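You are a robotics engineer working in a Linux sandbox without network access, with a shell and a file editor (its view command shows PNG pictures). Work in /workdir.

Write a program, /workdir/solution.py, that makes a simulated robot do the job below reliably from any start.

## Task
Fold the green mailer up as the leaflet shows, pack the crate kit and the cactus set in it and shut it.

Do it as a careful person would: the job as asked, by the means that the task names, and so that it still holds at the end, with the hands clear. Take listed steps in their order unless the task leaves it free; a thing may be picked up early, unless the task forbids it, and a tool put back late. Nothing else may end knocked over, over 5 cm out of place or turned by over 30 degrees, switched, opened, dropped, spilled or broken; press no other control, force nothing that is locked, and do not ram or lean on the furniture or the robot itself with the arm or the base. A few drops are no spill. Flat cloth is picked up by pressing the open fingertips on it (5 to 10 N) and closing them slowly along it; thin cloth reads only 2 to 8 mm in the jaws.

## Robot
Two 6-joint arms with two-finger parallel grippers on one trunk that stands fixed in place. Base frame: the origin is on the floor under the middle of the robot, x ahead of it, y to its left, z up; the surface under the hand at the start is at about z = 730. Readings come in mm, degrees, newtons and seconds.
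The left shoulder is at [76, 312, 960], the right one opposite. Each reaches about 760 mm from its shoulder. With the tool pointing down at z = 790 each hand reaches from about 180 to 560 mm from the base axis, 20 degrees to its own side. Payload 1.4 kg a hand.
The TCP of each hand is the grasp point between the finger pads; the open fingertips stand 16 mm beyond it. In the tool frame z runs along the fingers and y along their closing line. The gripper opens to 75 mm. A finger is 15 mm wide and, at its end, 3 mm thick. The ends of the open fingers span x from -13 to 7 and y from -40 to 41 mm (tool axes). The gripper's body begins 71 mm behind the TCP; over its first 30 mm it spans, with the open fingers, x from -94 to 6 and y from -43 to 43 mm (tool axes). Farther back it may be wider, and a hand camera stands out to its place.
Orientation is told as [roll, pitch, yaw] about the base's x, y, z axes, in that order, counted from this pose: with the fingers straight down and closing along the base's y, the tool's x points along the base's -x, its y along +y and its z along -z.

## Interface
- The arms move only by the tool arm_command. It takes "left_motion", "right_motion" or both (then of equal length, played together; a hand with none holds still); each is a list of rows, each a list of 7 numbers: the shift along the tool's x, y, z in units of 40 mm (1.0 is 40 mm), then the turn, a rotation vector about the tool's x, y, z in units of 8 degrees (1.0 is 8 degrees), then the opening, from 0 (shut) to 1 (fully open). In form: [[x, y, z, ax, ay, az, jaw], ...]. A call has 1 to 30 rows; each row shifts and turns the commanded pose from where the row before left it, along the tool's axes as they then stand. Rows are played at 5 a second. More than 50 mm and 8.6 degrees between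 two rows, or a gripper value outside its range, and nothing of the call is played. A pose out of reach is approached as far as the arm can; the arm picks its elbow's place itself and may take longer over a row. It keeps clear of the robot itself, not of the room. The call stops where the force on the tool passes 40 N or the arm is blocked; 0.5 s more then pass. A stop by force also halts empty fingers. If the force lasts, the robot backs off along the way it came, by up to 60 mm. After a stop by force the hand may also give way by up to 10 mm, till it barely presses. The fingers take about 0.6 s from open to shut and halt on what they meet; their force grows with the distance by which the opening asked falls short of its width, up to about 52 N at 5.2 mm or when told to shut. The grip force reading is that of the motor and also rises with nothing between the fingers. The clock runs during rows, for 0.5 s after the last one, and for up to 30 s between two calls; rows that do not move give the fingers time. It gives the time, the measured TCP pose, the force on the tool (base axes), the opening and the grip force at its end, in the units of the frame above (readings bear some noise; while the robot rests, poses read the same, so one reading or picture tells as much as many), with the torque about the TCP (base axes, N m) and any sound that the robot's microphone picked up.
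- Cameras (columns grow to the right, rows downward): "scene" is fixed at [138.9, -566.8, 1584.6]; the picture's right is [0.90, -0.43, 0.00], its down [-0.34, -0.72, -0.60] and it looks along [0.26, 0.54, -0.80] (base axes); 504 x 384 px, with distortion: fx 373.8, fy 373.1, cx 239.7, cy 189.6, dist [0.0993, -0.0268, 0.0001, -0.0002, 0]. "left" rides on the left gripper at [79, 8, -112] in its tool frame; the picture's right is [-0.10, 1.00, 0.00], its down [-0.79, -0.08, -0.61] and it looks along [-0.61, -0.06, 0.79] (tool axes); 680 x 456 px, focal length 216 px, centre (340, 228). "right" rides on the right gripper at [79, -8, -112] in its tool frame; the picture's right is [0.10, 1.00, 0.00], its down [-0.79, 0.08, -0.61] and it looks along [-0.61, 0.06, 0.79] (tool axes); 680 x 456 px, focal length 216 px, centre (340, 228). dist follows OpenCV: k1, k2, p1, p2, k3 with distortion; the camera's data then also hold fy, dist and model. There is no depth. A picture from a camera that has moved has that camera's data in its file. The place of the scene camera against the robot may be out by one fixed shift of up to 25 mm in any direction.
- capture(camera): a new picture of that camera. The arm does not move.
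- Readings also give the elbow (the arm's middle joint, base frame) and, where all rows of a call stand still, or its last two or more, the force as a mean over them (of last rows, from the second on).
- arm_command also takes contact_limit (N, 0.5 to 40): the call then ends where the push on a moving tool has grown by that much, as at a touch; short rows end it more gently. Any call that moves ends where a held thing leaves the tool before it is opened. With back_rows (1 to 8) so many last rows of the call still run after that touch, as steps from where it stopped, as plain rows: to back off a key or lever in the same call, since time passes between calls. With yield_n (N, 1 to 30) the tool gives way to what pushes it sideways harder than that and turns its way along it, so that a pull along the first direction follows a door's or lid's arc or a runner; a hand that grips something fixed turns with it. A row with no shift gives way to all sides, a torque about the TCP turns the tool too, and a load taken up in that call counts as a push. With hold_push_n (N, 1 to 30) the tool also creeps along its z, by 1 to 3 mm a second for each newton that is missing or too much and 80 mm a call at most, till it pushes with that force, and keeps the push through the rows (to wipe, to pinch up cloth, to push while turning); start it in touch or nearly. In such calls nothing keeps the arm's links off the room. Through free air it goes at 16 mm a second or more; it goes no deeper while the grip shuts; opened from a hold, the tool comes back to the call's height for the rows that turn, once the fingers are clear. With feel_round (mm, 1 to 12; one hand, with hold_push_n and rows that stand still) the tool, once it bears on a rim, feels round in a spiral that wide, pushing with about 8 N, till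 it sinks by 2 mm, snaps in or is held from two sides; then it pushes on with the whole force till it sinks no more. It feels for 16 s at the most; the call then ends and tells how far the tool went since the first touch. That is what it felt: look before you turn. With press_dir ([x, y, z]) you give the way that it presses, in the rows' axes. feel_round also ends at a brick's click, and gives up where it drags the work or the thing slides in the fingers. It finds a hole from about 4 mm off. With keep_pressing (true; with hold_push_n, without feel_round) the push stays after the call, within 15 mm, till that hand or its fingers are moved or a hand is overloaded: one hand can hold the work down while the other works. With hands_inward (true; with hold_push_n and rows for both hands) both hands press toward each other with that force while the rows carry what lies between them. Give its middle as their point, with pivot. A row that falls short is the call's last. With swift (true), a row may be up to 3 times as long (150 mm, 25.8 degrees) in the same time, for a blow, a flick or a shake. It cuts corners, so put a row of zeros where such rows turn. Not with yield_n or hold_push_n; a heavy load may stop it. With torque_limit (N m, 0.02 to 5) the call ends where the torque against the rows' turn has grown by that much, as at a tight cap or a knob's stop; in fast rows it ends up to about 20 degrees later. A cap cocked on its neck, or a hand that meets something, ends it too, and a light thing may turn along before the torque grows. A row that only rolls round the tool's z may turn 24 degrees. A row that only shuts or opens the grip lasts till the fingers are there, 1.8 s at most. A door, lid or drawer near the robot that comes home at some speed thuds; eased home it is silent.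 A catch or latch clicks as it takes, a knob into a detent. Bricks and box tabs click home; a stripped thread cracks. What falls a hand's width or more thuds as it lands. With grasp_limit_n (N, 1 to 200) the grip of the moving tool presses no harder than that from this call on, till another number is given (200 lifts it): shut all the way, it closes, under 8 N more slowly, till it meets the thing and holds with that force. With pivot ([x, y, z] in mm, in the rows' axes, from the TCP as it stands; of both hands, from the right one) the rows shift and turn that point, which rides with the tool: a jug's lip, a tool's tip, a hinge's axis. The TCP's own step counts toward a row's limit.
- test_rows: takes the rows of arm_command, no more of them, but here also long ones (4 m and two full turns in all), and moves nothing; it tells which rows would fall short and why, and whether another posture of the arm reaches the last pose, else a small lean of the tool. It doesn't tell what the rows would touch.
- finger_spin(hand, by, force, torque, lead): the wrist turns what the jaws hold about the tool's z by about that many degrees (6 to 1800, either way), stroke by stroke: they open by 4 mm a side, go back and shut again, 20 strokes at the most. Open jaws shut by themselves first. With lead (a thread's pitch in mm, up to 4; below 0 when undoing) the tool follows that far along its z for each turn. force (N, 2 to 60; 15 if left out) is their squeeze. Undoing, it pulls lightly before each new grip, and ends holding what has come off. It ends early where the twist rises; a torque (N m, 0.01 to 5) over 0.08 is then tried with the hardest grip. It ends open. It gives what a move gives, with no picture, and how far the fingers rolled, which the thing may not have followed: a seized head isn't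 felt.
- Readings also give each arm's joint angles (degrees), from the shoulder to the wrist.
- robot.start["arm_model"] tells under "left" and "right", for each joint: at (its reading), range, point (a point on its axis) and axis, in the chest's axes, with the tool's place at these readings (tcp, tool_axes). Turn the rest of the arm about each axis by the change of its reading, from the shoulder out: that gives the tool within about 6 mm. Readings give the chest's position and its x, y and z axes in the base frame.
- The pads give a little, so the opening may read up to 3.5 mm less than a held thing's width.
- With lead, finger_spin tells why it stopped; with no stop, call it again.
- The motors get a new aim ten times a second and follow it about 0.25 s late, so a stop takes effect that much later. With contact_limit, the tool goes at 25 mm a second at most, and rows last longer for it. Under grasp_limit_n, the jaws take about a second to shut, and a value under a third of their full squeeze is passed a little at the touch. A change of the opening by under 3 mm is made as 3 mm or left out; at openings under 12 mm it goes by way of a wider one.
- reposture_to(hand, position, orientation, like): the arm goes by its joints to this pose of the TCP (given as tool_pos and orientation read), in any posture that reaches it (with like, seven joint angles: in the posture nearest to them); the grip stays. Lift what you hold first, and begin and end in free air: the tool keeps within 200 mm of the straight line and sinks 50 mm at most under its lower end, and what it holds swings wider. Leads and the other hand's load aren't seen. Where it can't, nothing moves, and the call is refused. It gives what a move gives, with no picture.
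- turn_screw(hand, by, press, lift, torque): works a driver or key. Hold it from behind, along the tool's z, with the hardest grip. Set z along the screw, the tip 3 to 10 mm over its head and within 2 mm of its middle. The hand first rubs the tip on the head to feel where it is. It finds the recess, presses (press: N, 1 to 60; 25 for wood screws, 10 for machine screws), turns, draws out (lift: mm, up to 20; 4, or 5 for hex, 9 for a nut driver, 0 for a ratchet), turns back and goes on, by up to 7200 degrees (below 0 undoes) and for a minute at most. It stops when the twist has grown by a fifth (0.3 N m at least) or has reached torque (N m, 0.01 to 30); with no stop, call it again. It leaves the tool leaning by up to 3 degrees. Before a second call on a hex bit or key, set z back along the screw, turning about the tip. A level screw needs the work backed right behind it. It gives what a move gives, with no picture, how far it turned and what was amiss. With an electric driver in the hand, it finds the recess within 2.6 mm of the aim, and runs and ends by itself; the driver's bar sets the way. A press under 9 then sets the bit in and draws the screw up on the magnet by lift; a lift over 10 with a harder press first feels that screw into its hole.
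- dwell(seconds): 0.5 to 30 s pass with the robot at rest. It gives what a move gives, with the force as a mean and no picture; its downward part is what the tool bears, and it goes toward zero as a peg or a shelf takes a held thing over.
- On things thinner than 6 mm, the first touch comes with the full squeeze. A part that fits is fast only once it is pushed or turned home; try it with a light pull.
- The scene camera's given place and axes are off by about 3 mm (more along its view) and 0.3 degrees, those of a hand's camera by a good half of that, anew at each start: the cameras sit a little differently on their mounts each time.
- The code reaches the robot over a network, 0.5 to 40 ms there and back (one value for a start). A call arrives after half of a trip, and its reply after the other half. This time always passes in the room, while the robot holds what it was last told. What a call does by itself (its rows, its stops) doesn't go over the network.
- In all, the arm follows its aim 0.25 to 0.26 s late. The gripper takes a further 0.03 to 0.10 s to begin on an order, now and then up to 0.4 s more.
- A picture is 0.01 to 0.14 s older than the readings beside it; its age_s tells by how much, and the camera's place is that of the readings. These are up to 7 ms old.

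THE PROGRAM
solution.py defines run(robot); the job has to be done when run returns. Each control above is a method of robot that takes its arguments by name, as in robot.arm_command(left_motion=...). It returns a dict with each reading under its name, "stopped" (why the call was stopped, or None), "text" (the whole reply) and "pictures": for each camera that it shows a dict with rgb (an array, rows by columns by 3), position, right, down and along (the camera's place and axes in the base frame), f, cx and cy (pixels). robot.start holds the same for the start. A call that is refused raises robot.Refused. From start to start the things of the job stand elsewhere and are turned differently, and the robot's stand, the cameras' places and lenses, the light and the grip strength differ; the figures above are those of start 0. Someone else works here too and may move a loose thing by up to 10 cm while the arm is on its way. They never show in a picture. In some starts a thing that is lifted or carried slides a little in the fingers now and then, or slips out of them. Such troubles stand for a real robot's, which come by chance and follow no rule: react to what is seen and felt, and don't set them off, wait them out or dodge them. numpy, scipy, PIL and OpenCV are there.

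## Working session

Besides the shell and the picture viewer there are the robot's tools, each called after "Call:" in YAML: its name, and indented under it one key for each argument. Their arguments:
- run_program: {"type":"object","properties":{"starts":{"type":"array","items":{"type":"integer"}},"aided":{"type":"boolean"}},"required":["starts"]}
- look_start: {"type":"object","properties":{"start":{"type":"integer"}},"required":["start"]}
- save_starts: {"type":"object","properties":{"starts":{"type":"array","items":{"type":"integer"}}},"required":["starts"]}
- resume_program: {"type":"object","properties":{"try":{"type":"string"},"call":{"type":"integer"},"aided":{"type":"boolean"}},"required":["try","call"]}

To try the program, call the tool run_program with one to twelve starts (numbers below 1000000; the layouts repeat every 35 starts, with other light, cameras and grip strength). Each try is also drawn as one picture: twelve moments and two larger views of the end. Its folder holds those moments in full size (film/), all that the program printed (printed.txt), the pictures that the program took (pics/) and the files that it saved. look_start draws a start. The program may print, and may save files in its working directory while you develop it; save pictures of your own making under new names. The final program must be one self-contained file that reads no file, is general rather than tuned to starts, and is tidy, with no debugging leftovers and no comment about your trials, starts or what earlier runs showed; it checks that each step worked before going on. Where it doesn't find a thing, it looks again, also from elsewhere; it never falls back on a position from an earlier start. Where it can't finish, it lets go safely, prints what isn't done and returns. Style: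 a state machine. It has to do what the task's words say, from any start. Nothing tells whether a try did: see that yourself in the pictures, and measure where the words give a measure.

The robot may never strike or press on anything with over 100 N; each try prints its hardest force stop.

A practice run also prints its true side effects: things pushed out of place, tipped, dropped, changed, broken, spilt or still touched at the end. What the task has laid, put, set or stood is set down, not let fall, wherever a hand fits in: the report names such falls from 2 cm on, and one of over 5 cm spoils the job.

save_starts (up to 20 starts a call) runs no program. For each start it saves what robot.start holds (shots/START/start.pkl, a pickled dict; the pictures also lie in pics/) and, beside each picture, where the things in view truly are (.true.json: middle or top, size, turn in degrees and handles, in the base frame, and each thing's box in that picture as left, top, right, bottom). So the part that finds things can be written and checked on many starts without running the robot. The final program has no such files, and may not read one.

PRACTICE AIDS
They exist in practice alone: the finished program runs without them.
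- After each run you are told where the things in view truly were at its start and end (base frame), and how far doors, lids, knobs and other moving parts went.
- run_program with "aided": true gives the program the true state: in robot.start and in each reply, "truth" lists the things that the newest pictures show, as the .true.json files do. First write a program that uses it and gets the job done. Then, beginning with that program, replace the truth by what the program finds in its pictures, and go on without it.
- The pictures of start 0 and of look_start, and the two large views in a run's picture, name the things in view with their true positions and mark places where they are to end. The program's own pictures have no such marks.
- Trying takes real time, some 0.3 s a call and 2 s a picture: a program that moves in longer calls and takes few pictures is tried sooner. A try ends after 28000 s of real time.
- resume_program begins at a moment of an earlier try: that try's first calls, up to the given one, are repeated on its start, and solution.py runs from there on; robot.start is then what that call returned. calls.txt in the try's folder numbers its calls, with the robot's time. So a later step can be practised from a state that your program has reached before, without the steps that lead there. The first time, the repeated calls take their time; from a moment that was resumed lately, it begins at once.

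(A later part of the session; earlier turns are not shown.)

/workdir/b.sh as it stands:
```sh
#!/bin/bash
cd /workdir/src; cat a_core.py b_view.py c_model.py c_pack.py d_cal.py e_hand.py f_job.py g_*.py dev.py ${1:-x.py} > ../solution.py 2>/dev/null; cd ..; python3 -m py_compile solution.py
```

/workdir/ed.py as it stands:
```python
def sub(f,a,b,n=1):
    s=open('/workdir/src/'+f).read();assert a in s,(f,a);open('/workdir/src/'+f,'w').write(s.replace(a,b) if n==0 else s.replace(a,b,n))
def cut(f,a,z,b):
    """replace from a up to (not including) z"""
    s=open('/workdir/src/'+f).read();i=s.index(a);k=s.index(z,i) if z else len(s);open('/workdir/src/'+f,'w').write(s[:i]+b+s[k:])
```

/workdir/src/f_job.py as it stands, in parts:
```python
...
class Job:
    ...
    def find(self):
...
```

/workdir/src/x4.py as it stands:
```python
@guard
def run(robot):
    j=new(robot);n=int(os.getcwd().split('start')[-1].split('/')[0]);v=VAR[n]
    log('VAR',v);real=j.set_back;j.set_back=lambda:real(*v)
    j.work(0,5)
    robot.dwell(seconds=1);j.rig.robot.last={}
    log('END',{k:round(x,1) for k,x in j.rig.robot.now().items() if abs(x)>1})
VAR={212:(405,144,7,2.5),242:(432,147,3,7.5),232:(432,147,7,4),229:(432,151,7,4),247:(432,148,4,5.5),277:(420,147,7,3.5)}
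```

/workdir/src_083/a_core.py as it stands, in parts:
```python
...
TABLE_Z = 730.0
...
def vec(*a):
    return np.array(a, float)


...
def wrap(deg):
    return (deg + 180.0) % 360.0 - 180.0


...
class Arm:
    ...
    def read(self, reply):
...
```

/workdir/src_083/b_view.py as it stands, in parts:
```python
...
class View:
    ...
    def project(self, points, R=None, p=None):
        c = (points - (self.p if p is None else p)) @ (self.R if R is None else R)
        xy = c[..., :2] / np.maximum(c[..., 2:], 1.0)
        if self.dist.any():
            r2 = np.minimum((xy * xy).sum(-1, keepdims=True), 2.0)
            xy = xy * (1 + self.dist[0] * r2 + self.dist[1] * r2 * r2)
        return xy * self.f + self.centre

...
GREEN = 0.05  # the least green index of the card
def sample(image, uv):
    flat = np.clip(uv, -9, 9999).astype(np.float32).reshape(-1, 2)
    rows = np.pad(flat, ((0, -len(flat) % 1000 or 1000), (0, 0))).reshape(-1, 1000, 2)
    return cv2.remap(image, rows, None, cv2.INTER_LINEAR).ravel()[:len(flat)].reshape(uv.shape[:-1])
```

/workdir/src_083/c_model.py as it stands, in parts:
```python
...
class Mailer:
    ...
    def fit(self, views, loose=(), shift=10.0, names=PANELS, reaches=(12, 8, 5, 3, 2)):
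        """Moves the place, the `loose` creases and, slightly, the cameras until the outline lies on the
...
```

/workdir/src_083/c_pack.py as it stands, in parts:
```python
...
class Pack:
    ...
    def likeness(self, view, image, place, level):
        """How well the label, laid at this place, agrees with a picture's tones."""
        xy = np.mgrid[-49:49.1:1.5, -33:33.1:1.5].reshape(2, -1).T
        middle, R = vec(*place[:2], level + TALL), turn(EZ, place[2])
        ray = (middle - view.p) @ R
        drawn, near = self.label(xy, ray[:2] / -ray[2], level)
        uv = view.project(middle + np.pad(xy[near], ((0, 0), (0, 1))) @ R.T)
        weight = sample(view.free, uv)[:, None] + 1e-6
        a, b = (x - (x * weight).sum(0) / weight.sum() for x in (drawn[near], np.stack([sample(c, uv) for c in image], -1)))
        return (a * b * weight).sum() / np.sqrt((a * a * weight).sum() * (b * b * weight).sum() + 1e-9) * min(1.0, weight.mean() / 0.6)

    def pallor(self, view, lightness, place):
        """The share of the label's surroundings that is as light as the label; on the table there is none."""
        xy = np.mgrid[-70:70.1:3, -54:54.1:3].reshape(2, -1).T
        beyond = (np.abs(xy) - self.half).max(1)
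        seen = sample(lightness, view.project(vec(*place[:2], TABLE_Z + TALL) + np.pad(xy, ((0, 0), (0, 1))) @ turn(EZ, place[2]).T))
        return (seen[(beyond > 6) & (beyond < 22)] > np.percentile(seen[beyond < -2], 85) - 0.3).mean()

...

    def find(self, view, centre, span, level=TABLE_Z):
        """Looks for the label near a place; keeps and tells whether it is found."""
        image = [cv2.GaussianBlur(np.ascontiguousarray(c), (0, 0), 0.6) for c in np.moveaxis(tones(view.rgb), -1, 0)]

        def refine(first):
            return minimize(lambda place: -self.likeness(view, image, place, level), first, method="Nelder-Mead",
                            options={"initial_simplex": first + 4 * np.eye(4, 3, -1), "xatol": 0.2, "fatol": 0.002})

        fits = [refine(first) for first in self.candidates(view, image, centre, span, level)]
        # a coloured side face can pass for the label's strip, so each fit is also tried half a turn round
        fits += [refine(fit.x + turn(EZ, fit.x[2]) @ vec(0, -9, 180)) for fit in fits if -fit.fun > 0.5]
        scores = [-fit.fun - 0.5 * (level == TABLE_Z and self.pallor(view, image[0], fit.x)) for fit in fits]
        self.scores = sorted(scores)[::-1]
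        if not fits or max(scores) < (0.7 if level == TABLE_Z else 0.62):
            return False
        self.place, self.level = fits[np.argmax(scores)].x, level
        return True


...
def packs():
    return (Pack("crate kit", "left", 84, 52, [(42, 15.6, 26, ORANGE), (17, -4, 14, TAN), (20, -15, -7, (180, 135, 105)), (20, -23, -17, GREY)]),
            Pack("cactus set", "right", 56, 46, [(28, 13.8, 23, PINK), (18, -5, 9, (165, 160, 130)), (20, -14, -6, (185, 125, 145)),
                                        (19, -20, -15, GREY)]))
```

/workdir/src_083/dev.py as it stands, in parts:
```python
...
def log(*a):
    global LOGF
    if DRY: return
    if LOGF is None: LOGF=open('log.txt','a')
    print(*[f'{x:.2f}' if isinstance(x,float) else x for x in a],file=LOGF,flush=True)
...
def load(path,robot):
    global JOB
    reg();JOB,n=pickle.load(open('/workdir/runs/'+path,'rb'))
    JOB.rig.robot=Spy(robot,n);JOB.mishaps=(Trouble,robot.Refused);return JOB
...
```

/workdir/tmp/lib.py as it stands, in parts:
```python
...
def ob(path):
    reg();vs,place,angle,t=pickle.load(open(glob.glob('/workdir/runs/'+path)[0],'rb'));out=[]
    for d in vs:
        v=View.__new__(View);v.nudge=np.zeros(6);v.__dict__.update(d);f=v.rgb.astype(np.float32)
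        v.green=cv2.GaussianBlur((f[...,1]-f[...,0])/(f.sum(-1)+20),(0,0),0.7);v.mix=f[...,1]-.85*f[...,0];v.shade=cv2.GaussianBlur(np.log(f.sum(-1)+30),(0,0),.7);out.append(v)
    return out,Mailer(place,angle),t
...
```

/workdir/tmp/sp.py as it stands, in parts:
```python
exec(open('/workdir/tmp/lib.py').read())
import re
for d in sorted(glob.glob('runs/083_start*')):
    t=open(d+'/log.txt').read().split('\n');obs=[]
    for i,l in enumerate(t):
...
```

```bash
cd /workdir && cat > tmp/pk.py <<'EOF'
exec(open('/workdir/tmp/lib.py').read())
import re,multiprocessing as mp
cases=[]
for d in sorted(glob.glob('/workdir/runs/08[1234]_*')):
    seen=set()
    for l in open(d+'/log.txt'):
        m=re.match(r'(\d+) pack (\w+) \[([\d.]*)[^\]]*\] (None|\[[^\]]*\]) \[([^\]]*)\] ([-\d.]+)',l)
        if not m: continue
        tr=[float(x) for x in m[5].split(',')];key=(m[2],round(float(m[3] or 0)*25),round(tr[0]/10),round(tr[1]/10))
        if key in seen or tr[2]>738.5 or abs(tr[1])<60: continue
        seen.add(key);cases.append((os.path.basename(d),int(m[1]),m[2],float(m[3] or 0),tr,float(m[6])))
def one(c):
    d,n,name,s,tr,yaw=c
    v=ob(f'{d}/ob_{n:03d}.pkl')[0][0];p=packs()[name=='cact']
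    uv=v.project(vec(*tr));vis=(0<uv[0]<680 and 0<uv[1]<456) and sample(v.free,uv[None])[0]>.5
    p.level=TABLE_Z;import types
    f=p.find(v,tr[:2],60);new=max(p.scores+[0])
    ok=f and np.hypot(*(p.place[:2]-tr[:2]))<28 and abs(wrap(p.place[2]-yaw))<10
    q=packs()[name!='cact'];q.find(v,tr[:2],60)
    return d,n,name,s,round(new,2),bool(vis),bool(ok),round(max(q.scores+[0]),2)
with mp.Pool(8) as P: R=P.map(one,cases)
print(len(R))
print('visible:',np.percentile([r[4] for r in R if r[5]],[0,2,5,10,25,50]).round(2).tolist(),'other label:',np.percentile([r[7] for r in R],[50,90,99,100]).round(2).tolist())
for r in R:
    if r[5] and (not r[6] or r[4]<.74): print(r)
EOF
time python3 tmp/pk.py
```

```text
198
visible: [0.0, 0.58, 0.62, 0.72, 0.79, 0.82] other label: [0.31, 0.46, 0.66, 0.68]
('082_start150', 46, 'crat', 0.78, np.float64(0.78), True, False, np.float64(0.28))
('082_start150', 322, 'crat', 0.74, np.float64(0.74), True, False, np.float64(0.26))
('082_start150', 336, 'crat', 0.77, np.float64(0.77), True, False, np.float64(0.31))
('082_start150', 338, 'crat', 0.83, np.float64(0.83), True, False, np.float64(0.32))
('082_start150', 349, 'crat', 0.78, np.float64(0.78), True, False, np.float64(0.3))
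('082_start150', 351, 'crat', 0.59, np.float64(0.59), True, False, np.float64(0.31))
('082_start150', 353, 'crat', 0.64, np.float64(0.64), True, False, np.float64(0.29))
('082_start150', 355, 'crat', 0.84, np.float64(0.84), True, False, np.float64(0.3))
('082_start150', 379, 'crat', 0.58, np.float64(0.58), True, False, np.float64(0.33))
('082_start151', 99, 'crat', 0.7, np.float64(0.7), True, False, np.float64(0.31))
('082_start154', 79, 'crat', 0.81, np.float64(0.81), True, False, np.float64(0.29))
('082_start160', 92, 'crat', 0.84, np.float64(0.84), True, False, np.float64(0.26))
('082_start160', 96, 'cact', 0.82, np.float64(0.82), True, False, 0)
('082_start160', 397, 'crat', 0.86, np.float64(0.86), True, False, np.float64(0.25))
('082_start160', 405, 'crat', 0.84, np.float64(0.84), True, False, np.float64(0.27))
('082_start160', 440, 'crat', 0.86, np.float64(0.86), True, False, np.float64(0.29))
('082_start160', 569, 'cact', 0.84, np.float64(0.84), True, False, np.float64(0.31))
('082_start167', 417, 'cact', 0.08, np.float64(0.58), True, False, np.float64(0.61))
('082_start167', 421, 'cact', 0.72, np.float64(0.72), True, False, np.float64(0.41))
('082_start167', 423, 'cact', 0.79, np.float64(0.79), True, False, np.float64(0.47))
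('082_start167', 425, 'cact', 0.53, np.float64(0.53), True, False, 0)
('082_start167', 459, 'cact', 0.76, np.float64(0.76), True, False, np.float64(0.45))
('082_start172', 46, 'crat', 0.84, np.float64(0.84), True, False, np.float64(0.31))
('083_start184', 414, 'cact', 0.59, np.float64(0.58), True, False, np.float64(0.45))
('083_start186', 86, 'crat', 0.71, np.float64(0.71), True, True, np.float64(0.27))
('083_start188', 258, 'crat', 0.73, np.float64(0.73), True, True, np.float64(0.32))
('083_start189', 46, 'crat', 0.83, np.float64(0.83), True, False, np.float64(0.3))
('083_start189', 410, 'crat', 0.62, np.float64(0.62), True, False, np.float64(0.25))
('083_start189', 412, 'crat', 0.37, 0, True, False, 0)
('083_start189', 416, 'crat', 0.59, np.float64(0.59), True, False, np.float64(0.24))
('083_start189', 420, 'crat', 0.82, np.float64(0.82), True, False, np.float64(0.28))
('083_start189', 424, 'crat', 0.75, np.float64(0.75), True, False, np.float64(0.3))
('083_start189', 428, 'crat', 0.72, np.float64(0.72), True, False, np.float64(0.26))
('083_start189', 441, 'crat', 0.67, np.float64(0.67), True, False, np.float64(0.29))
('083_start189', 443, 'crat', 0.62, np.float64(0.03), True, False, 0)
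('083_start189', 447, 'crat', 0.58, np.float64(0.58), True, False, np.float64(0.22))
('083_start189', 485, 'crat', 0.73, np.float64(0.73), True, True, np.float64(0.3))
('083_start195', 46, 'crat', 0.83, np.float64(0.83), True, False, np.float64(0.25))
('083_start195', 50, 'cact', 0.8, np.float64(0.8), True, False, np.float64(0.07))
('083_start195', 344, 'crat', 0.82, np.float64(0.82), True, False, np.float64(0.23))
('083_start195', 352, 'crat', 0.81, np.float64(0.81), True, False, np.float64(0.24))
('083_start195', 377, 'cact', 0.81, np.float64(0.81), True, False, np.float64(0.3))
('083_start202', 48, 'crat', 0.85, np.float64(0.85), True, False, np.float64(0.29))
('083_start202', 322, 'crat', 0.8, np.float64(0.8), True, False, np.float64(0.3))
('083_start205', 439, 'cact', 0.7, np.float64(0.7), True, False, np.float64(0.03))
('083_start205', 451, 'cact', 0.68, np.float64(0.69), True, False, np.float64(0.03))
('083_start207', 46, 'crat', 0.83, np.float64(0.83), True, False, np.float64(0.32))
('083_start207', 405, 'crat', 0.82, np.float64(0.82), True, False, np.float64(0.32))
('084_start221', 83, 'crat', 0.68, np.float64(0.68), True, False, np.float64(0.3))
('084_start244', 206, 'crat', 0.64, np.float64(0.64), True, False, np.float64(0.09))
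real	1m5.176s
user	2m8.034s
sys	0m0.824s
```

```bash
cd /workdir && git status 2>/dev/null | head -2; grep -n "def set_back" -A32 src/g_2.py | head -40; python3 - <<'EOF'
import pickle,cv2,numpy as np,glob
o=[]
for d,n in (('084_start244',206),('083_start189',416),('083_start189',447),('082_start150',379),('082_start167',425),('083_start184',414)):
    v=pickle.load(open(f'runs/{d}/ob_{n:03d}.pkl','rb'))[0][0]
    o.append(cv2.resize(v['rgb'],(510,342)))
cv2.imwrite('tmp/a.png',np.vstack([np.hstack(o[:3]),np.hstack(o[3:])])[...,::-1])
EOF
```

```text
94:    def set_back(self, X=432, W=147, BEND=7, PRESS=4):
95-        """Tips the gripped lid over the base, which bears on the table, until the back crease has set."""
96-        hand, box = self.left, self.box
97-
98-        def tipped(rise, wall, bend=0, press=0, **how):
99-            lid = wall + bend
100-            spot = vec(15, -HALF_V, CARD / 2) + sum(r * vec(0, cos(t), sin(t)) for r, t in ((97, rise), (58, wall), (82, lid)))
101-            return hand.to(spot, turn(EX, lid - 90) @ lean(0, 34, 90), push=(0, 0, -press), **how)
102-
103-        box.place = vec(X, 0, -90)
104-        self.set_down = hand, [tipped(1, 86, speed=10)]
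105-        hand.go(tipped(45, 98, speed=10), tipped(60, 120, speed=10))
106-        for rise, wall in ((40, 124), (20, 128), (0, 132), (0, 142)):
107-            hand.go(tipped(rise, wall, 7, 2.5, speed=8))
108-        rep("first", hand)
109-        hand.go(tipped(0, W, BEND, PRESS, rows=5))
110-        rep("deep", hand)
111-        self.rig.wait(20)
112-        rep("held", hand)
113-        self.rig.wait(20)
114-        rep("held", hand)
115-        box.angle["back"] = 85
116-        hand.go(tipped(0, 140, 6, 2.5, rows=3), tipped(0, 120, 4, 1.5, speed=10), tipped(1, 100, 2, 0.7, speed=10))
117-        box.place = self.home.copy()
118-        hand.go(tipped(1, 86, speed=6))
119-        self.set_down = None
120-        hand.go(hand.to(gap=50, rows=3), hand.back(85))
121-        hand.park()
```

View /workdir/tmp/a.png

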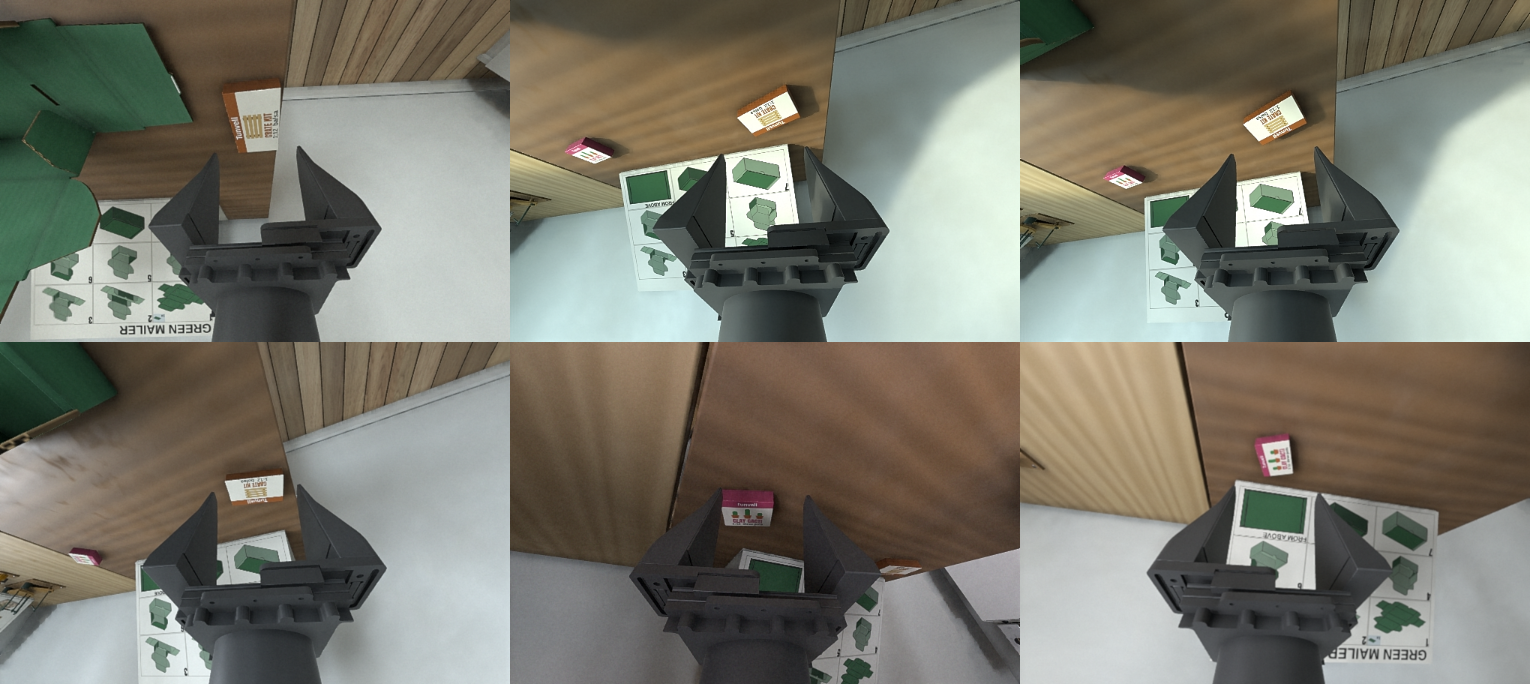

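```bash
cd /workdir && cat > tmp/e2.py <<'EOF'
from ed import *
sub('c_pack.py','''        weight = sample(view.free, uv)[:, None] + 1e-6
        a, b = (x - (x * weight).sum(0) / weight.sum() for x in (drawn[near], np.stack([sample(c, uv) for c in image], -1)))
        return (a * b * weight).sum() / np.sqrt((a * a * weight).sum() * (b * b * weight).sum() + 1e-9) * min(1.0, weight.mean() / 0.6)
''','''        free, around = sample(view.free, uv), (np.abs(xy[near]) > self.half).any(-1)
        weight = (free * (1 - around * np.clip(sample(view.green, uv) / GREEN, 0, 1)))[:, None] + 1e-6
        a, b = (x - (x * weight).sum(0) / weight.sum() for x in (drawn[near], np.stack([sample(c, uv) for c in image], -1)))
        return (a * b * weight).sum() / np.sqrt((a * a * weight).sum() * (b * b * weight).sum() + 1e-9) * min(1.0, free.mean() / 0.6)
''')
sub('c_pack.py','''        """The share of the label's surroundings that is as light as the label; on the table there is none."""''','''        """The share of the label's surroundings that is as light as the label; on the table that is one side at most."""''')
sub('c_pack.py','''        scores = [-fit.fun - 0.5 * (level == TABLE_Z and self.pallor(view, image[0], fit.x)) for fit in fits]
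        self.scores = sorted(scores)[::-1]
''','''        scores = [-fit.fun - 0.8 * (level == TABLE_Z and max(0.0, self.pallor(view, image[0], fit.x) - 0.3)) for fit in fits]
        self.scores = sorted(scores)[::-1];self.fits = [(s, f.x) for s, f in zip(scores, fits)]
''')
EOF
PYTHONPATH=. python3 tmp/e2.py; ./b.sh x4.py; cat > tmp/pk.py <<'EOF'
exec(open('/workdir/tmp/lib.py').read())
import re,multiprocessing as mp
cases=[]
for d in sorted(glob.glob('/workdir/runs/08[1234]_*')):
    seen=set()
    for l in open(d+'/log.txt'):
        m=re.match(r'(\d+) pack (\w+) \[([\d.]*)[^\]]*\] (None|\[[^\]]*\]) \[([^\]]*)\] ([-\d.]+)',l)
        if not m: continue
        tr=[float(x) for x in m[5].split(',')];key=(m[2],round(float(m[3] or 0)*25),round(tr[0]/10),round(tr[1]/10))
        if key in seen or tr[2]>738.5 or abs(tr[1])<60: continue
        seen.add(key);cases.append((os.path.basename(d),int(m[1]),m[2],float(m[3] or 0),tr,float(m[6])))
def one(c):
    cv2.setNumThreads(1)
    d,n,name,s,tr,yaw=c
    v=ob(f'{d}/ob_{n:03d}.pkl')[0][0];p=packs()[name=='cact']
    p.find(v,vec(560,170*np.sign(tr[1])),240);F=p.fits
    near=lambda x:np.hypot(*(x[:2]-tr[:2]))<50
    t=max([s for s,x in F if near(x)]+[0]);f=max([(s,x.round().tolist()) for s,x in F if not near(x)]+[(0,0)],key=lambda a:a[0])
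    return d[:3]+'_'+d[9:],n,name,s,float(round(t,2)),float(round(f[0],2)),f[1]
with mp.Pool(8) as P: R=P.map(one,cases)
print(len(R),'false:',np.percentile([r[5] for r in R],[50,90,99,100]).round(2).tolist())
print('low true:',[r[:5] for r in R if .4<max(r[3],r[4]) and min(r[3],r[4])<.7])
print('high false:',[r for r in R if r[5]>.5])
EOF
time python3 tmp/pk.py
```

```text
198 false: [0.66, 0.72, 0.77, 0.8]
low true: [('082_150', 347, 'crat', 0.22, 0.87), ('082_150', 351, 'crat', 0.59, 0.69), ('082_150', 353, 'crat', 0.64, 0.69), ('082_150', 379, 'crat', 0.58, 0.7), ('082_150', 456, 'cact', 0.59, 0.6), ('082_167', 46, 'crat', 0.59, 0.0), ('082_167', 425, 'cact', 0.53, 0.0), ('082_171', 50, 'cact', 0.67, 0.7), ('082_171', 520, 'cact', 0.62, 0.63), ('083_184', 414, 'cact', 0.59, 0.27), ('083_189', 410, 'crat', 0.62, 0.62), ('083_189', 416, 'crat', 0.59, 0.69), ('083_189', 424, 'crat', 0.75, 0.0), ('083_189', 428, 'crat', 0.72, 0.0), ('083_189', 441, 'crat', 0.67, 0.67), ('083_189', 443, 'crat', 0.62, 0.0), ('083_189', 447, 'crat', 0.58, 0.57), ('083_202', 46, 'crat', 0.59, 0.0), ('083_202', 320, 'crat', 0.57, 0.0), ('083_205', 451, 'cact', 0.68, 0.77), ('083_206', 50, 'cact', 0.58, 0.58), ('083_206', 446, 'cact', 0.61, 0.62), ('084_221', 83, 'crat', 0.68, 0.68), ('084_241', 50, 'cact', 0.57, 0.58), ('084_244', 206, 'crat', 0.64, 0.79)]
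high false: [('082_142', 46, 'crat', 0.85, 0.85, 0.68, [528.0, 354.0, 179.0]), ('082_142', 337, 'crat', 0.85, 0.85, 0.67, [532.0, 354.0, 179.0]), ('082_142', 339, 'crat', 0.86, 0.86, 0.68, [749.0, 228.0, 90.0]), ('082_142', 356, 'crat', 0.86, 0.86, 0.66, [531.0, 355.0, 179.0]), ('082_142', 358, 'crat', 0.85, 0.85, 0.68, [614.0, 356.0, 179.0]), ('082_142', 367, 'crat', 0.81, 0.81, 0.54, [754.0, 128.0, 93.0]), ('082_142', 390, 'crat', 0.86, 0.86, 0.67, [531.0, 354.0, 179.0]), ('082_142', 392, 'crat', 0.81, 0.81, 0.53, [755.0, 126.0, 92.0]), ('082_142', 434, 'crat', 0.85, 0.85, 0.67, [531.0, 355.0, 179.0]), ('082_144', 46, 'crat', 0.85, 0.85, 0.69, [738.0, -33.0, 90.0]), ('082_144', 350, 'crat', 0.83, 0.83, 0.64, [568.0, 267.0, 176.0]), ('082_149', 46, 'crat', 0.82, 0.82, 0.75, [793.0, 111.0, 361.0]), ('082_149', 380, 'crat', 0.84, 0.84, 0.74, [754.0, 111.0, 360.0]), ('082_150', 46, 'crat', 0.78, 0.78, 0.69, [738.0, 148.0, 89.0]), ('082_150', 322, 'crat', 0.74, 0.74, 0.68, [783.0, 142.0, 92.0]), ('082_150', 336, 'crat', 0.77, 0.77, 0.7, [737.0, 149.0, 90.0]), ('082_150', 338, 'crat', 0.83, 0.83, 0.7, [744.0, 149.0, 91.0]), ('082_150', 347, 'crat', 0.22, 0.87, 0.56, [754.0, 42.0, 92.0]), ('082_150', 349, 'crat', 0.78, 0.78, 0.69, [742.0, 147.0, 92.0]), ('082_150', 353, 'crat', 0.64, 0.69, 0.65, [660.0, 191.0, 3.0]), ('082_150', 355, 'crat', 0.84, 0.84, 0.69, [740.0, 149.0, 90.0]), ('082_150', 440, 'cact', 0.77, 0.77, 0.71, [393.0, -94.0, 181.0]), ('082_150', 456, 'cact', 0.59, 0.6, 0.71, [393.0, -94.0, 182.0]), ('082_151', 46, 'crat', 0.85, 0.85, 0.69, [493.0, 360.0, 180.0]), ('082_151', 97, 'crat', 0.79, 0.8, 0.7, [494.0, 359.0, 180.0]), ('082_151', 99, 'crat', 0.7, 0.73, 0.68, [593.0, 217.0, 93.0]), ('082_151', 237, 'crat', 0.85, 0.85, 0.7, [493.0, 359.0, 180.0]), ('082_151',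 239, 'crat', 0.79, 0.79, 0.72, [622.0, 117.0, 91.0]), ('082_153', 46, 'crat', 0.77, 0.78, 0.77, [709.0, 116.0, -3.0]), ('082_154', 79, 'crat', 0.81, 0.81, 0.69, [537.0, 295.0, 178.0]), ('082_154', 476, 'crat', 0.83, 0.83, 0.68, [759.0, 159.0, 88.0]), ('082_158', 46, 'crat', 0.83, 0.83, 0.69, [533.0, 361.0, 180.0]), ('082_158', 332, 'crat', 0.77, 0.77, 0.68, [770.0, 270.0, 89.0]), ('082_160', 92, 'crat', 0.84, 0.84, 0.74, [662.0, 189.0, 209.0]), ('082_160', 96, 'cact', 0.82, 0.82, 0.56, [534.0, -174.0, 504.0]), ('082_160', 397, 'crat', 0.86, 0.86, 0.75, [664.0, 189.0, 209.0]), ('082_160', 405, 'crat', 0.84, 0.84, 0.8, [637.0, 300.0, 176.0]), ('082_160', 440, 'crat', 0.86, 0.86, 0.72, [546.0, 324.0, 176.0]), ('082_160', 569, 'cact', 0.84, 0.84, 0.59, [372.0, -57.0, 81.0]), ('082_167', 46, 'crat', 0.59, 0.0, 0.69, [727.0, 145.0, 91.0]), ('082_167', 48, 'crat', 0.84, 0.85, 0.69, [731.0, 143.0, 90.0]), ('082_167', 417, 'cact', 0.08, 0.0, 0.56, [456.0, -13.0, 254.0]), ('082_167', 419, 'cact', 0.87, 0.87, 0.62, [399.0, -89.0, 181.0]), ('082_167', 425, 'cact', 0.53, 0.0, 0.65, [722.0, -276.0, 120.0]), ('082_171', 46, 'crat', 0.83, 0.83, 0.69, [536.0, 403.0, 179.0]), ('082_171', 520, 'cact', 0.62, 0.63, 0.65, [396.0, -82.0, 181.0]), ('082_171', 530, 'cact', 0.84, 0.84, 0.56, [442.0, -40.0, 260.0]), ('082_172', 46, 'crat', 0.84, 0.84, 0.68, [706.0, 225.0, 91.0]), ('082_172', 430, 'crat', 0.84, 0.84, 0.68, [706.0, 227.0, 91.0]), ('082_172', 432, 'crat', 0.82, 0.82, 0.71, [714.0, 160.0, 92.0]), ('083_177', 46, 'crat', 0.85, 0.85, 0.68, [532.0, 357.0, 180.0]), ('083_177', 331, 'crat', 0.86, 0.86, 0.69, [749.0, 230.0, 92.0]), ('083_177', 340, 'crat', 0.84, 0.84, 0.64, [454.0, 368.0, 117.0]), ('083_177', 391, 'cact', 0.83, 0.83, 0.62, [422.0, -23.0, 79.0]), ('083_184', 46, 'crat', 0.81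, 0.81, 0.62, [703.0, 117.0, 361.0]), ('083_184', 357, 'crat', 0.83, 0.83, 0.7, [678.0, 18.0, 94.0]), ('083_184', 372, 'crat', 0.82, 0.82, 0.73, [564.0, 246.0, 179.0]), ('083_184', 414, 'cact', 0.59, 0.27, 0.65, [590.0, -242.0, 202.0]), ('083_184', 416, 'cact', 0.74, 0.76, 0.51, [410.0, -80.0, 180.0]), ('083_184', 427, 'cact', 0.84, 0.84, 0.68, [442.0, -16.0, 267.0]), ('083_186', 46, 'crat', 0.84, 0.84, 0.69, [585.0, 206.0, 95.0]), ('083_186', 84, 'crat', 0.79, 0.81, 0.69, [587.0, 207.0, 95.0]), ('083_186', 86, 'crat', 0.71, 0.74, 0.71, [582.0, 216.0, 94.0]), ('083_186', 239, 'crat', 0.79, 0.85, 0.66, [609.0, 234.0, 4.0]), ('083_186', 241, 'crat', 0.74, 0.78, 0.67, [590.0, 214.0, 94.0]), ('083_188', 50, 'crat', 0.8, 0.81, 0.75, [720.0, 117.0, -2.0]), ('083_188', 258, 'crat', 0.73, 0.81, 0.7, [615.0, 63.0, 89.0]), ('083_188', 260, 'crat', 0.77, 0.8, 0.65, [717.0, 139.0, 357.0]), ('083_189', 46, 'crat', 0.83, 0.83, 0.69, [753.0, 164.0, 87.0]), ('083_189', 410, 'crat', 0.62, 0.62, 0.69, [710.0, 171.0, 86.0]), ('083_189', 416, 'crat', 0.59, 0.69, 0.67, [687.0, 146.0, 85.0]), ('083_189', 420, 'crat', 0.82, 0.83, 0.68, [757.0, 161.0, 85.0]), ('083_189', 424, 'crat', 0.75, 0.0, 0.77, [728.0, 176.0, 104.0]), ('083_189', 428, 'crat', 0.72, 0.0, 0.76, [720.0, 177.0, 105.0]), ('083_189', 441, 'crat', 0.67, 0.67, 0.7, [711.0, 168.0, 86.0]), ('083_189', 443, 'crat', 0.62, 0.0, 0.73, [697.0, 174.0, 107.0]), ('083_189', 445, 'crat', 0.82, 0.82, 0.69, [756.0, 163.0, 88.0]), ('083_189', 447, 'crat', 0.58, 0.57, 0.68, [685.0, 171.0, 85.0]), ('083_189', 485, 'crat', 0.73, 0.73, 0.7, [729.0, 167.0, 86.0]), ('083_189', 494, 'crat', 0.8, 0.8, 0.69, [758.0, 164.0, 85.0]), ('083_189', 518, 'cact', 0.85, 0.85, 0.69, [418.0, -118.0, 181.0]), ('083_194', 44, 'crat', 0.84, 0.84, 0.68, [603.0, 81.0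, 89.0]), ('083_194', 46, 'crat', 0.82, 0.82, 0.68, [478.0, 244.0, 179.0]), ('083_194', 219, 'crat', 0.82, 0.82, 0.67, [603.0, 73.0, 89.0]), ('083_195', 46, 'crat', 0.83, 0.83, 0.74, [661.0, 196.0, 209.0]), ('083_195', 344, 'crat', 0.82, 0.82, 0.72, [623.0, 322.0, 176.0]), ('083_195', 352, 'crat', 0.81, 0.81, 0.73, [682.0, 306.0, 176.0]), ('083_195', 377, 'cact', 0.81, 0.81, 0.74, [396.0, -97.0, 181.0]), ('083_198', 46, 'crat', 0.77, 0.77, 0.67, [725.0, 121.0, 355.0]), ('083_198', 331, 'crat', 0.8, 0.8, 0.68, [725.0, 121.0, 355.0]), ('083_198', 357, 'crat', 0.82, 0.82, 0.68, [554.0, 200.0, 179.0]), ('083_202', 46, 'crat', 0.59, 0.0, 0.68, [728.0, 143.0, 91.0]), ('083_202', 48, 'crat', 0.85, 0.85, 0.66, [726.0, 142.0, 92.0]), ('083_202', 320, 'crat', 0.57, 0.0, 0.66, [726.0, 143.0, 91.0]), ('083_202', 322, 'crat', 0.8, 0.8, 0.65, [754.0, 168.0, 1.0]), ('083_202', 344, 'crat', 0.82, 0.82, 0.69, [734.0, 99.0, 90.0]), ('083_202', 353, 'crat', 0.81, 0.81, 0.67, [734.0, 144.0, 90.0]), ('083_205', 44, 'crat', 0.82, 0.82, 0.7, [494.0, 361.0, 180.0]), ('083_205', 419, 'crat', 0.82, 0.82, 0.69, [495.0, 362.0, 180.0]), ('083_205', 421, 'crat', 0.84, 0.84, 0.68, [557.0, 341.0, 179.0]), ('083_205', 437, 'cact', 0.85, 0.85, 0.56, [404.0, -114.0, 178.0]), ('083_206', 46, 'crat', 0.83, 0.83, 0.69, [537.0, 401.0, 179.0]), ('083_206', 431, 'crat', 0.79, 0.79, 0.56, [764.0, 239.0, 90.0]), ('083_206', 446, 'cact', 0.61, 0.62, 0.6, [402.0, -109.0, 179.0]), ('083_206', 458, 'cact', 0.87, 0.87, 0.61, [478.0, 92.0, 258.0]), ('083_207', 46, 'crat', 0.83, 0.83, 0.68, [517.0, 360.0, 180.0]), ('083_207', 405, 'crat', 0.82, 0.82, 0.68, [522.0, 361.0, 180.0]), ('084_212', 46, 'crat', 0.84, 0.84, 0.7, [534.0, 354.0, 179.0]), ('084_216', 46, 'crat', 0.81, 0.81, 0.67, [702.0, -24.0, 90.0]), ('084_216',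 48, 'crat', 0.85, 0.85, 0.56, [468.0, 275.0, 178.0]), ('084_219', 46, 'crat', 0.83, 0.83, 0.69, [672.0, 21.0, 94.0]), ('084_221', 46, 'crat', 0.83, 0.83, 0.71, [491.0, 358.0, 180.0]), ('084_221', 81, 'crat', 0.76, 0.78, 0.71, [494.0, 356.0, 180.0]), ('084_221', 83, 'crat', 0.68, 0.68, 0.66, [587.0, 203.0, 93.0]), ('084_223', 46, 'crat', 0.79, 0.79, 0.75, [715.0, 120.0, 357.0]), ('084_224', 46, 'crat', 0.83, 0.83, 0.72, [676.0, 296.0, 179.0]), ('084_229', 44, 'crat', 0.83, 0.83, 0.66, [600.0, 13.0, 90.0]), ('084_229', 46, 'crat', 0.82, 0.82, 0.71, [476.0, 245.0, 179.0]), ('084_232', 46, 'crat', 0.82, 0.82, 0.7, [651.0, 188.0, 90.0]), ('084_240', 46, 'crat', 0.84, 0.84, 0.69, [615.0, 187.0, 88.0]), ('084_241', 46, 'crat', 0.8, 0.8, 0.68, [753.0, 281.0, 92.0]), ('084_242', 46, 'crat', 0.84, 0.84, 0.68, [517.0, 361.0, 180.0]), ('084_244', 50, 'crat', 0.74, 0.8, 0.75, [712.0, 311.0, 178.0]), ('084_244', 204, 'crat', 0.75, 0.8, 0.74, [704.0, 311.0, 178.0]), ('084_244', 206, 'crat', 0.64, 0.79, 0.68, [533.0, 311.0, 179.0])]
real	1m21.007s
user	2m39.358s
sys	0m0.777s
```

```bash
cd /workdir && cp src_083/c_pack.py /tmp/c_pack_083.py && cat > tmp/e3.py <<'EOF'
from ed import *
sub('c_pack.py','''        free, around = sample(view.free, uv), (np.abs(xy[near]) > self.half).any(-1)
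        weight = (free * (1 - around * np.clip(sample(view.green, uv) / GREEN, 0, 1)))[:, None] + 1e-6
''','''        weight = sample(view.free, uv)[:, None] + 1e-6
''')
sub('c_pack.py','min(1.0, free.mean() / 0.6)','min(1.0, weight.mean() / 0.6)')
sub('c_pack.py','on the table that is one side at most.','on the table there is none.')
sub('c_pack.py','''        scores = [-fit.fun - 0.8 * (level == TABLE_Z and max(0.0, self.pallor(view, image[0], fit.x) - 0.3)) for fit in fits]
        self.scores = sorted(scores)[::-1];self.fits = [(s, f.x) for s, f in zip(scores, fits)]
''','''        scores = [-fit.fun - 0.5 * (level == TABLE_Z and self.pallor(view, image[0], fit.x)) + 0.13 * self.lay_at(fit.x) for fit in fits]
        self.scores = sorted(scores)[::-1]
''')
sub('c_pack.py','''    def find(self, view, centre, span, level=TABLE_Z):''','''    def lay_at(self, place):
        """Whether it was last seen about at this place."""
        return self.place is not None and np.hypot(*(place - self.place)[:2]) < 20 and abs(wrap(place[2] - self.place[2])) < 15

    def find(self, view, centre, span, level=TABLE_Z):''')
EOF
PYTHONPATH=. python3 tmp/e3.py; diff src_083/c_pack.py src/c_pack.py; sed -i 's/^VAR=.*/VAR={212:(405,144,7,2.5),242:(432,147,3,7.5),232:(432,147,7,4),229:(432,151,7,4),247:(432,148,4,5.5),277:(420,147,7,3.5),221:(432,149,6,5)}/' src/x4.py; ./b.sh x4.py && tail -8 solution.py
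```

```text
72a73,76
>     def lay_at(self, place):
>         """Whether it was last seen about at this place."""
>         return self.place is not None and np.hypot(*(place - self.place)[:2]) < 20 and abs(wrap(place[2] - self.place[2])) < 15
> 
84c88
<         scores = [-fit.fun - 0.5 * (level == TABLE_Z and self.pallor(view, image[0], fit.x)) for fit in fits]
---
>         scores = [-fit.fun - 0.5 * (level == TABLE_Z and self.pallor(view, image[0], fit.x)) + 0.13 * self.lay_at(fit.x) for fit in fits]
@guard
def run(robot):
    j=new(robot);n=int(os.getcwd().split('start')[-1].split('/')[0]);v=VAR[n]
    log('VAR',v);real=j.set_back;j.set_back=lambda:real(*v)
    j.work(0,5)
    robot.dwell(seconds=1);j.rig.robot.last={}
    log('END',{k:round(x,1) for k,x in j.rig.robot.now().items() if abs(x)>1})
VAR={212:(405,144,7,2.5),242:(432,147,3,7.5),232:(432,147,7,4),229:(432,151,7,4),247:(432,148,4,5.5),277:(420,147,7,3.5),221:(432,149,6,5)}
```

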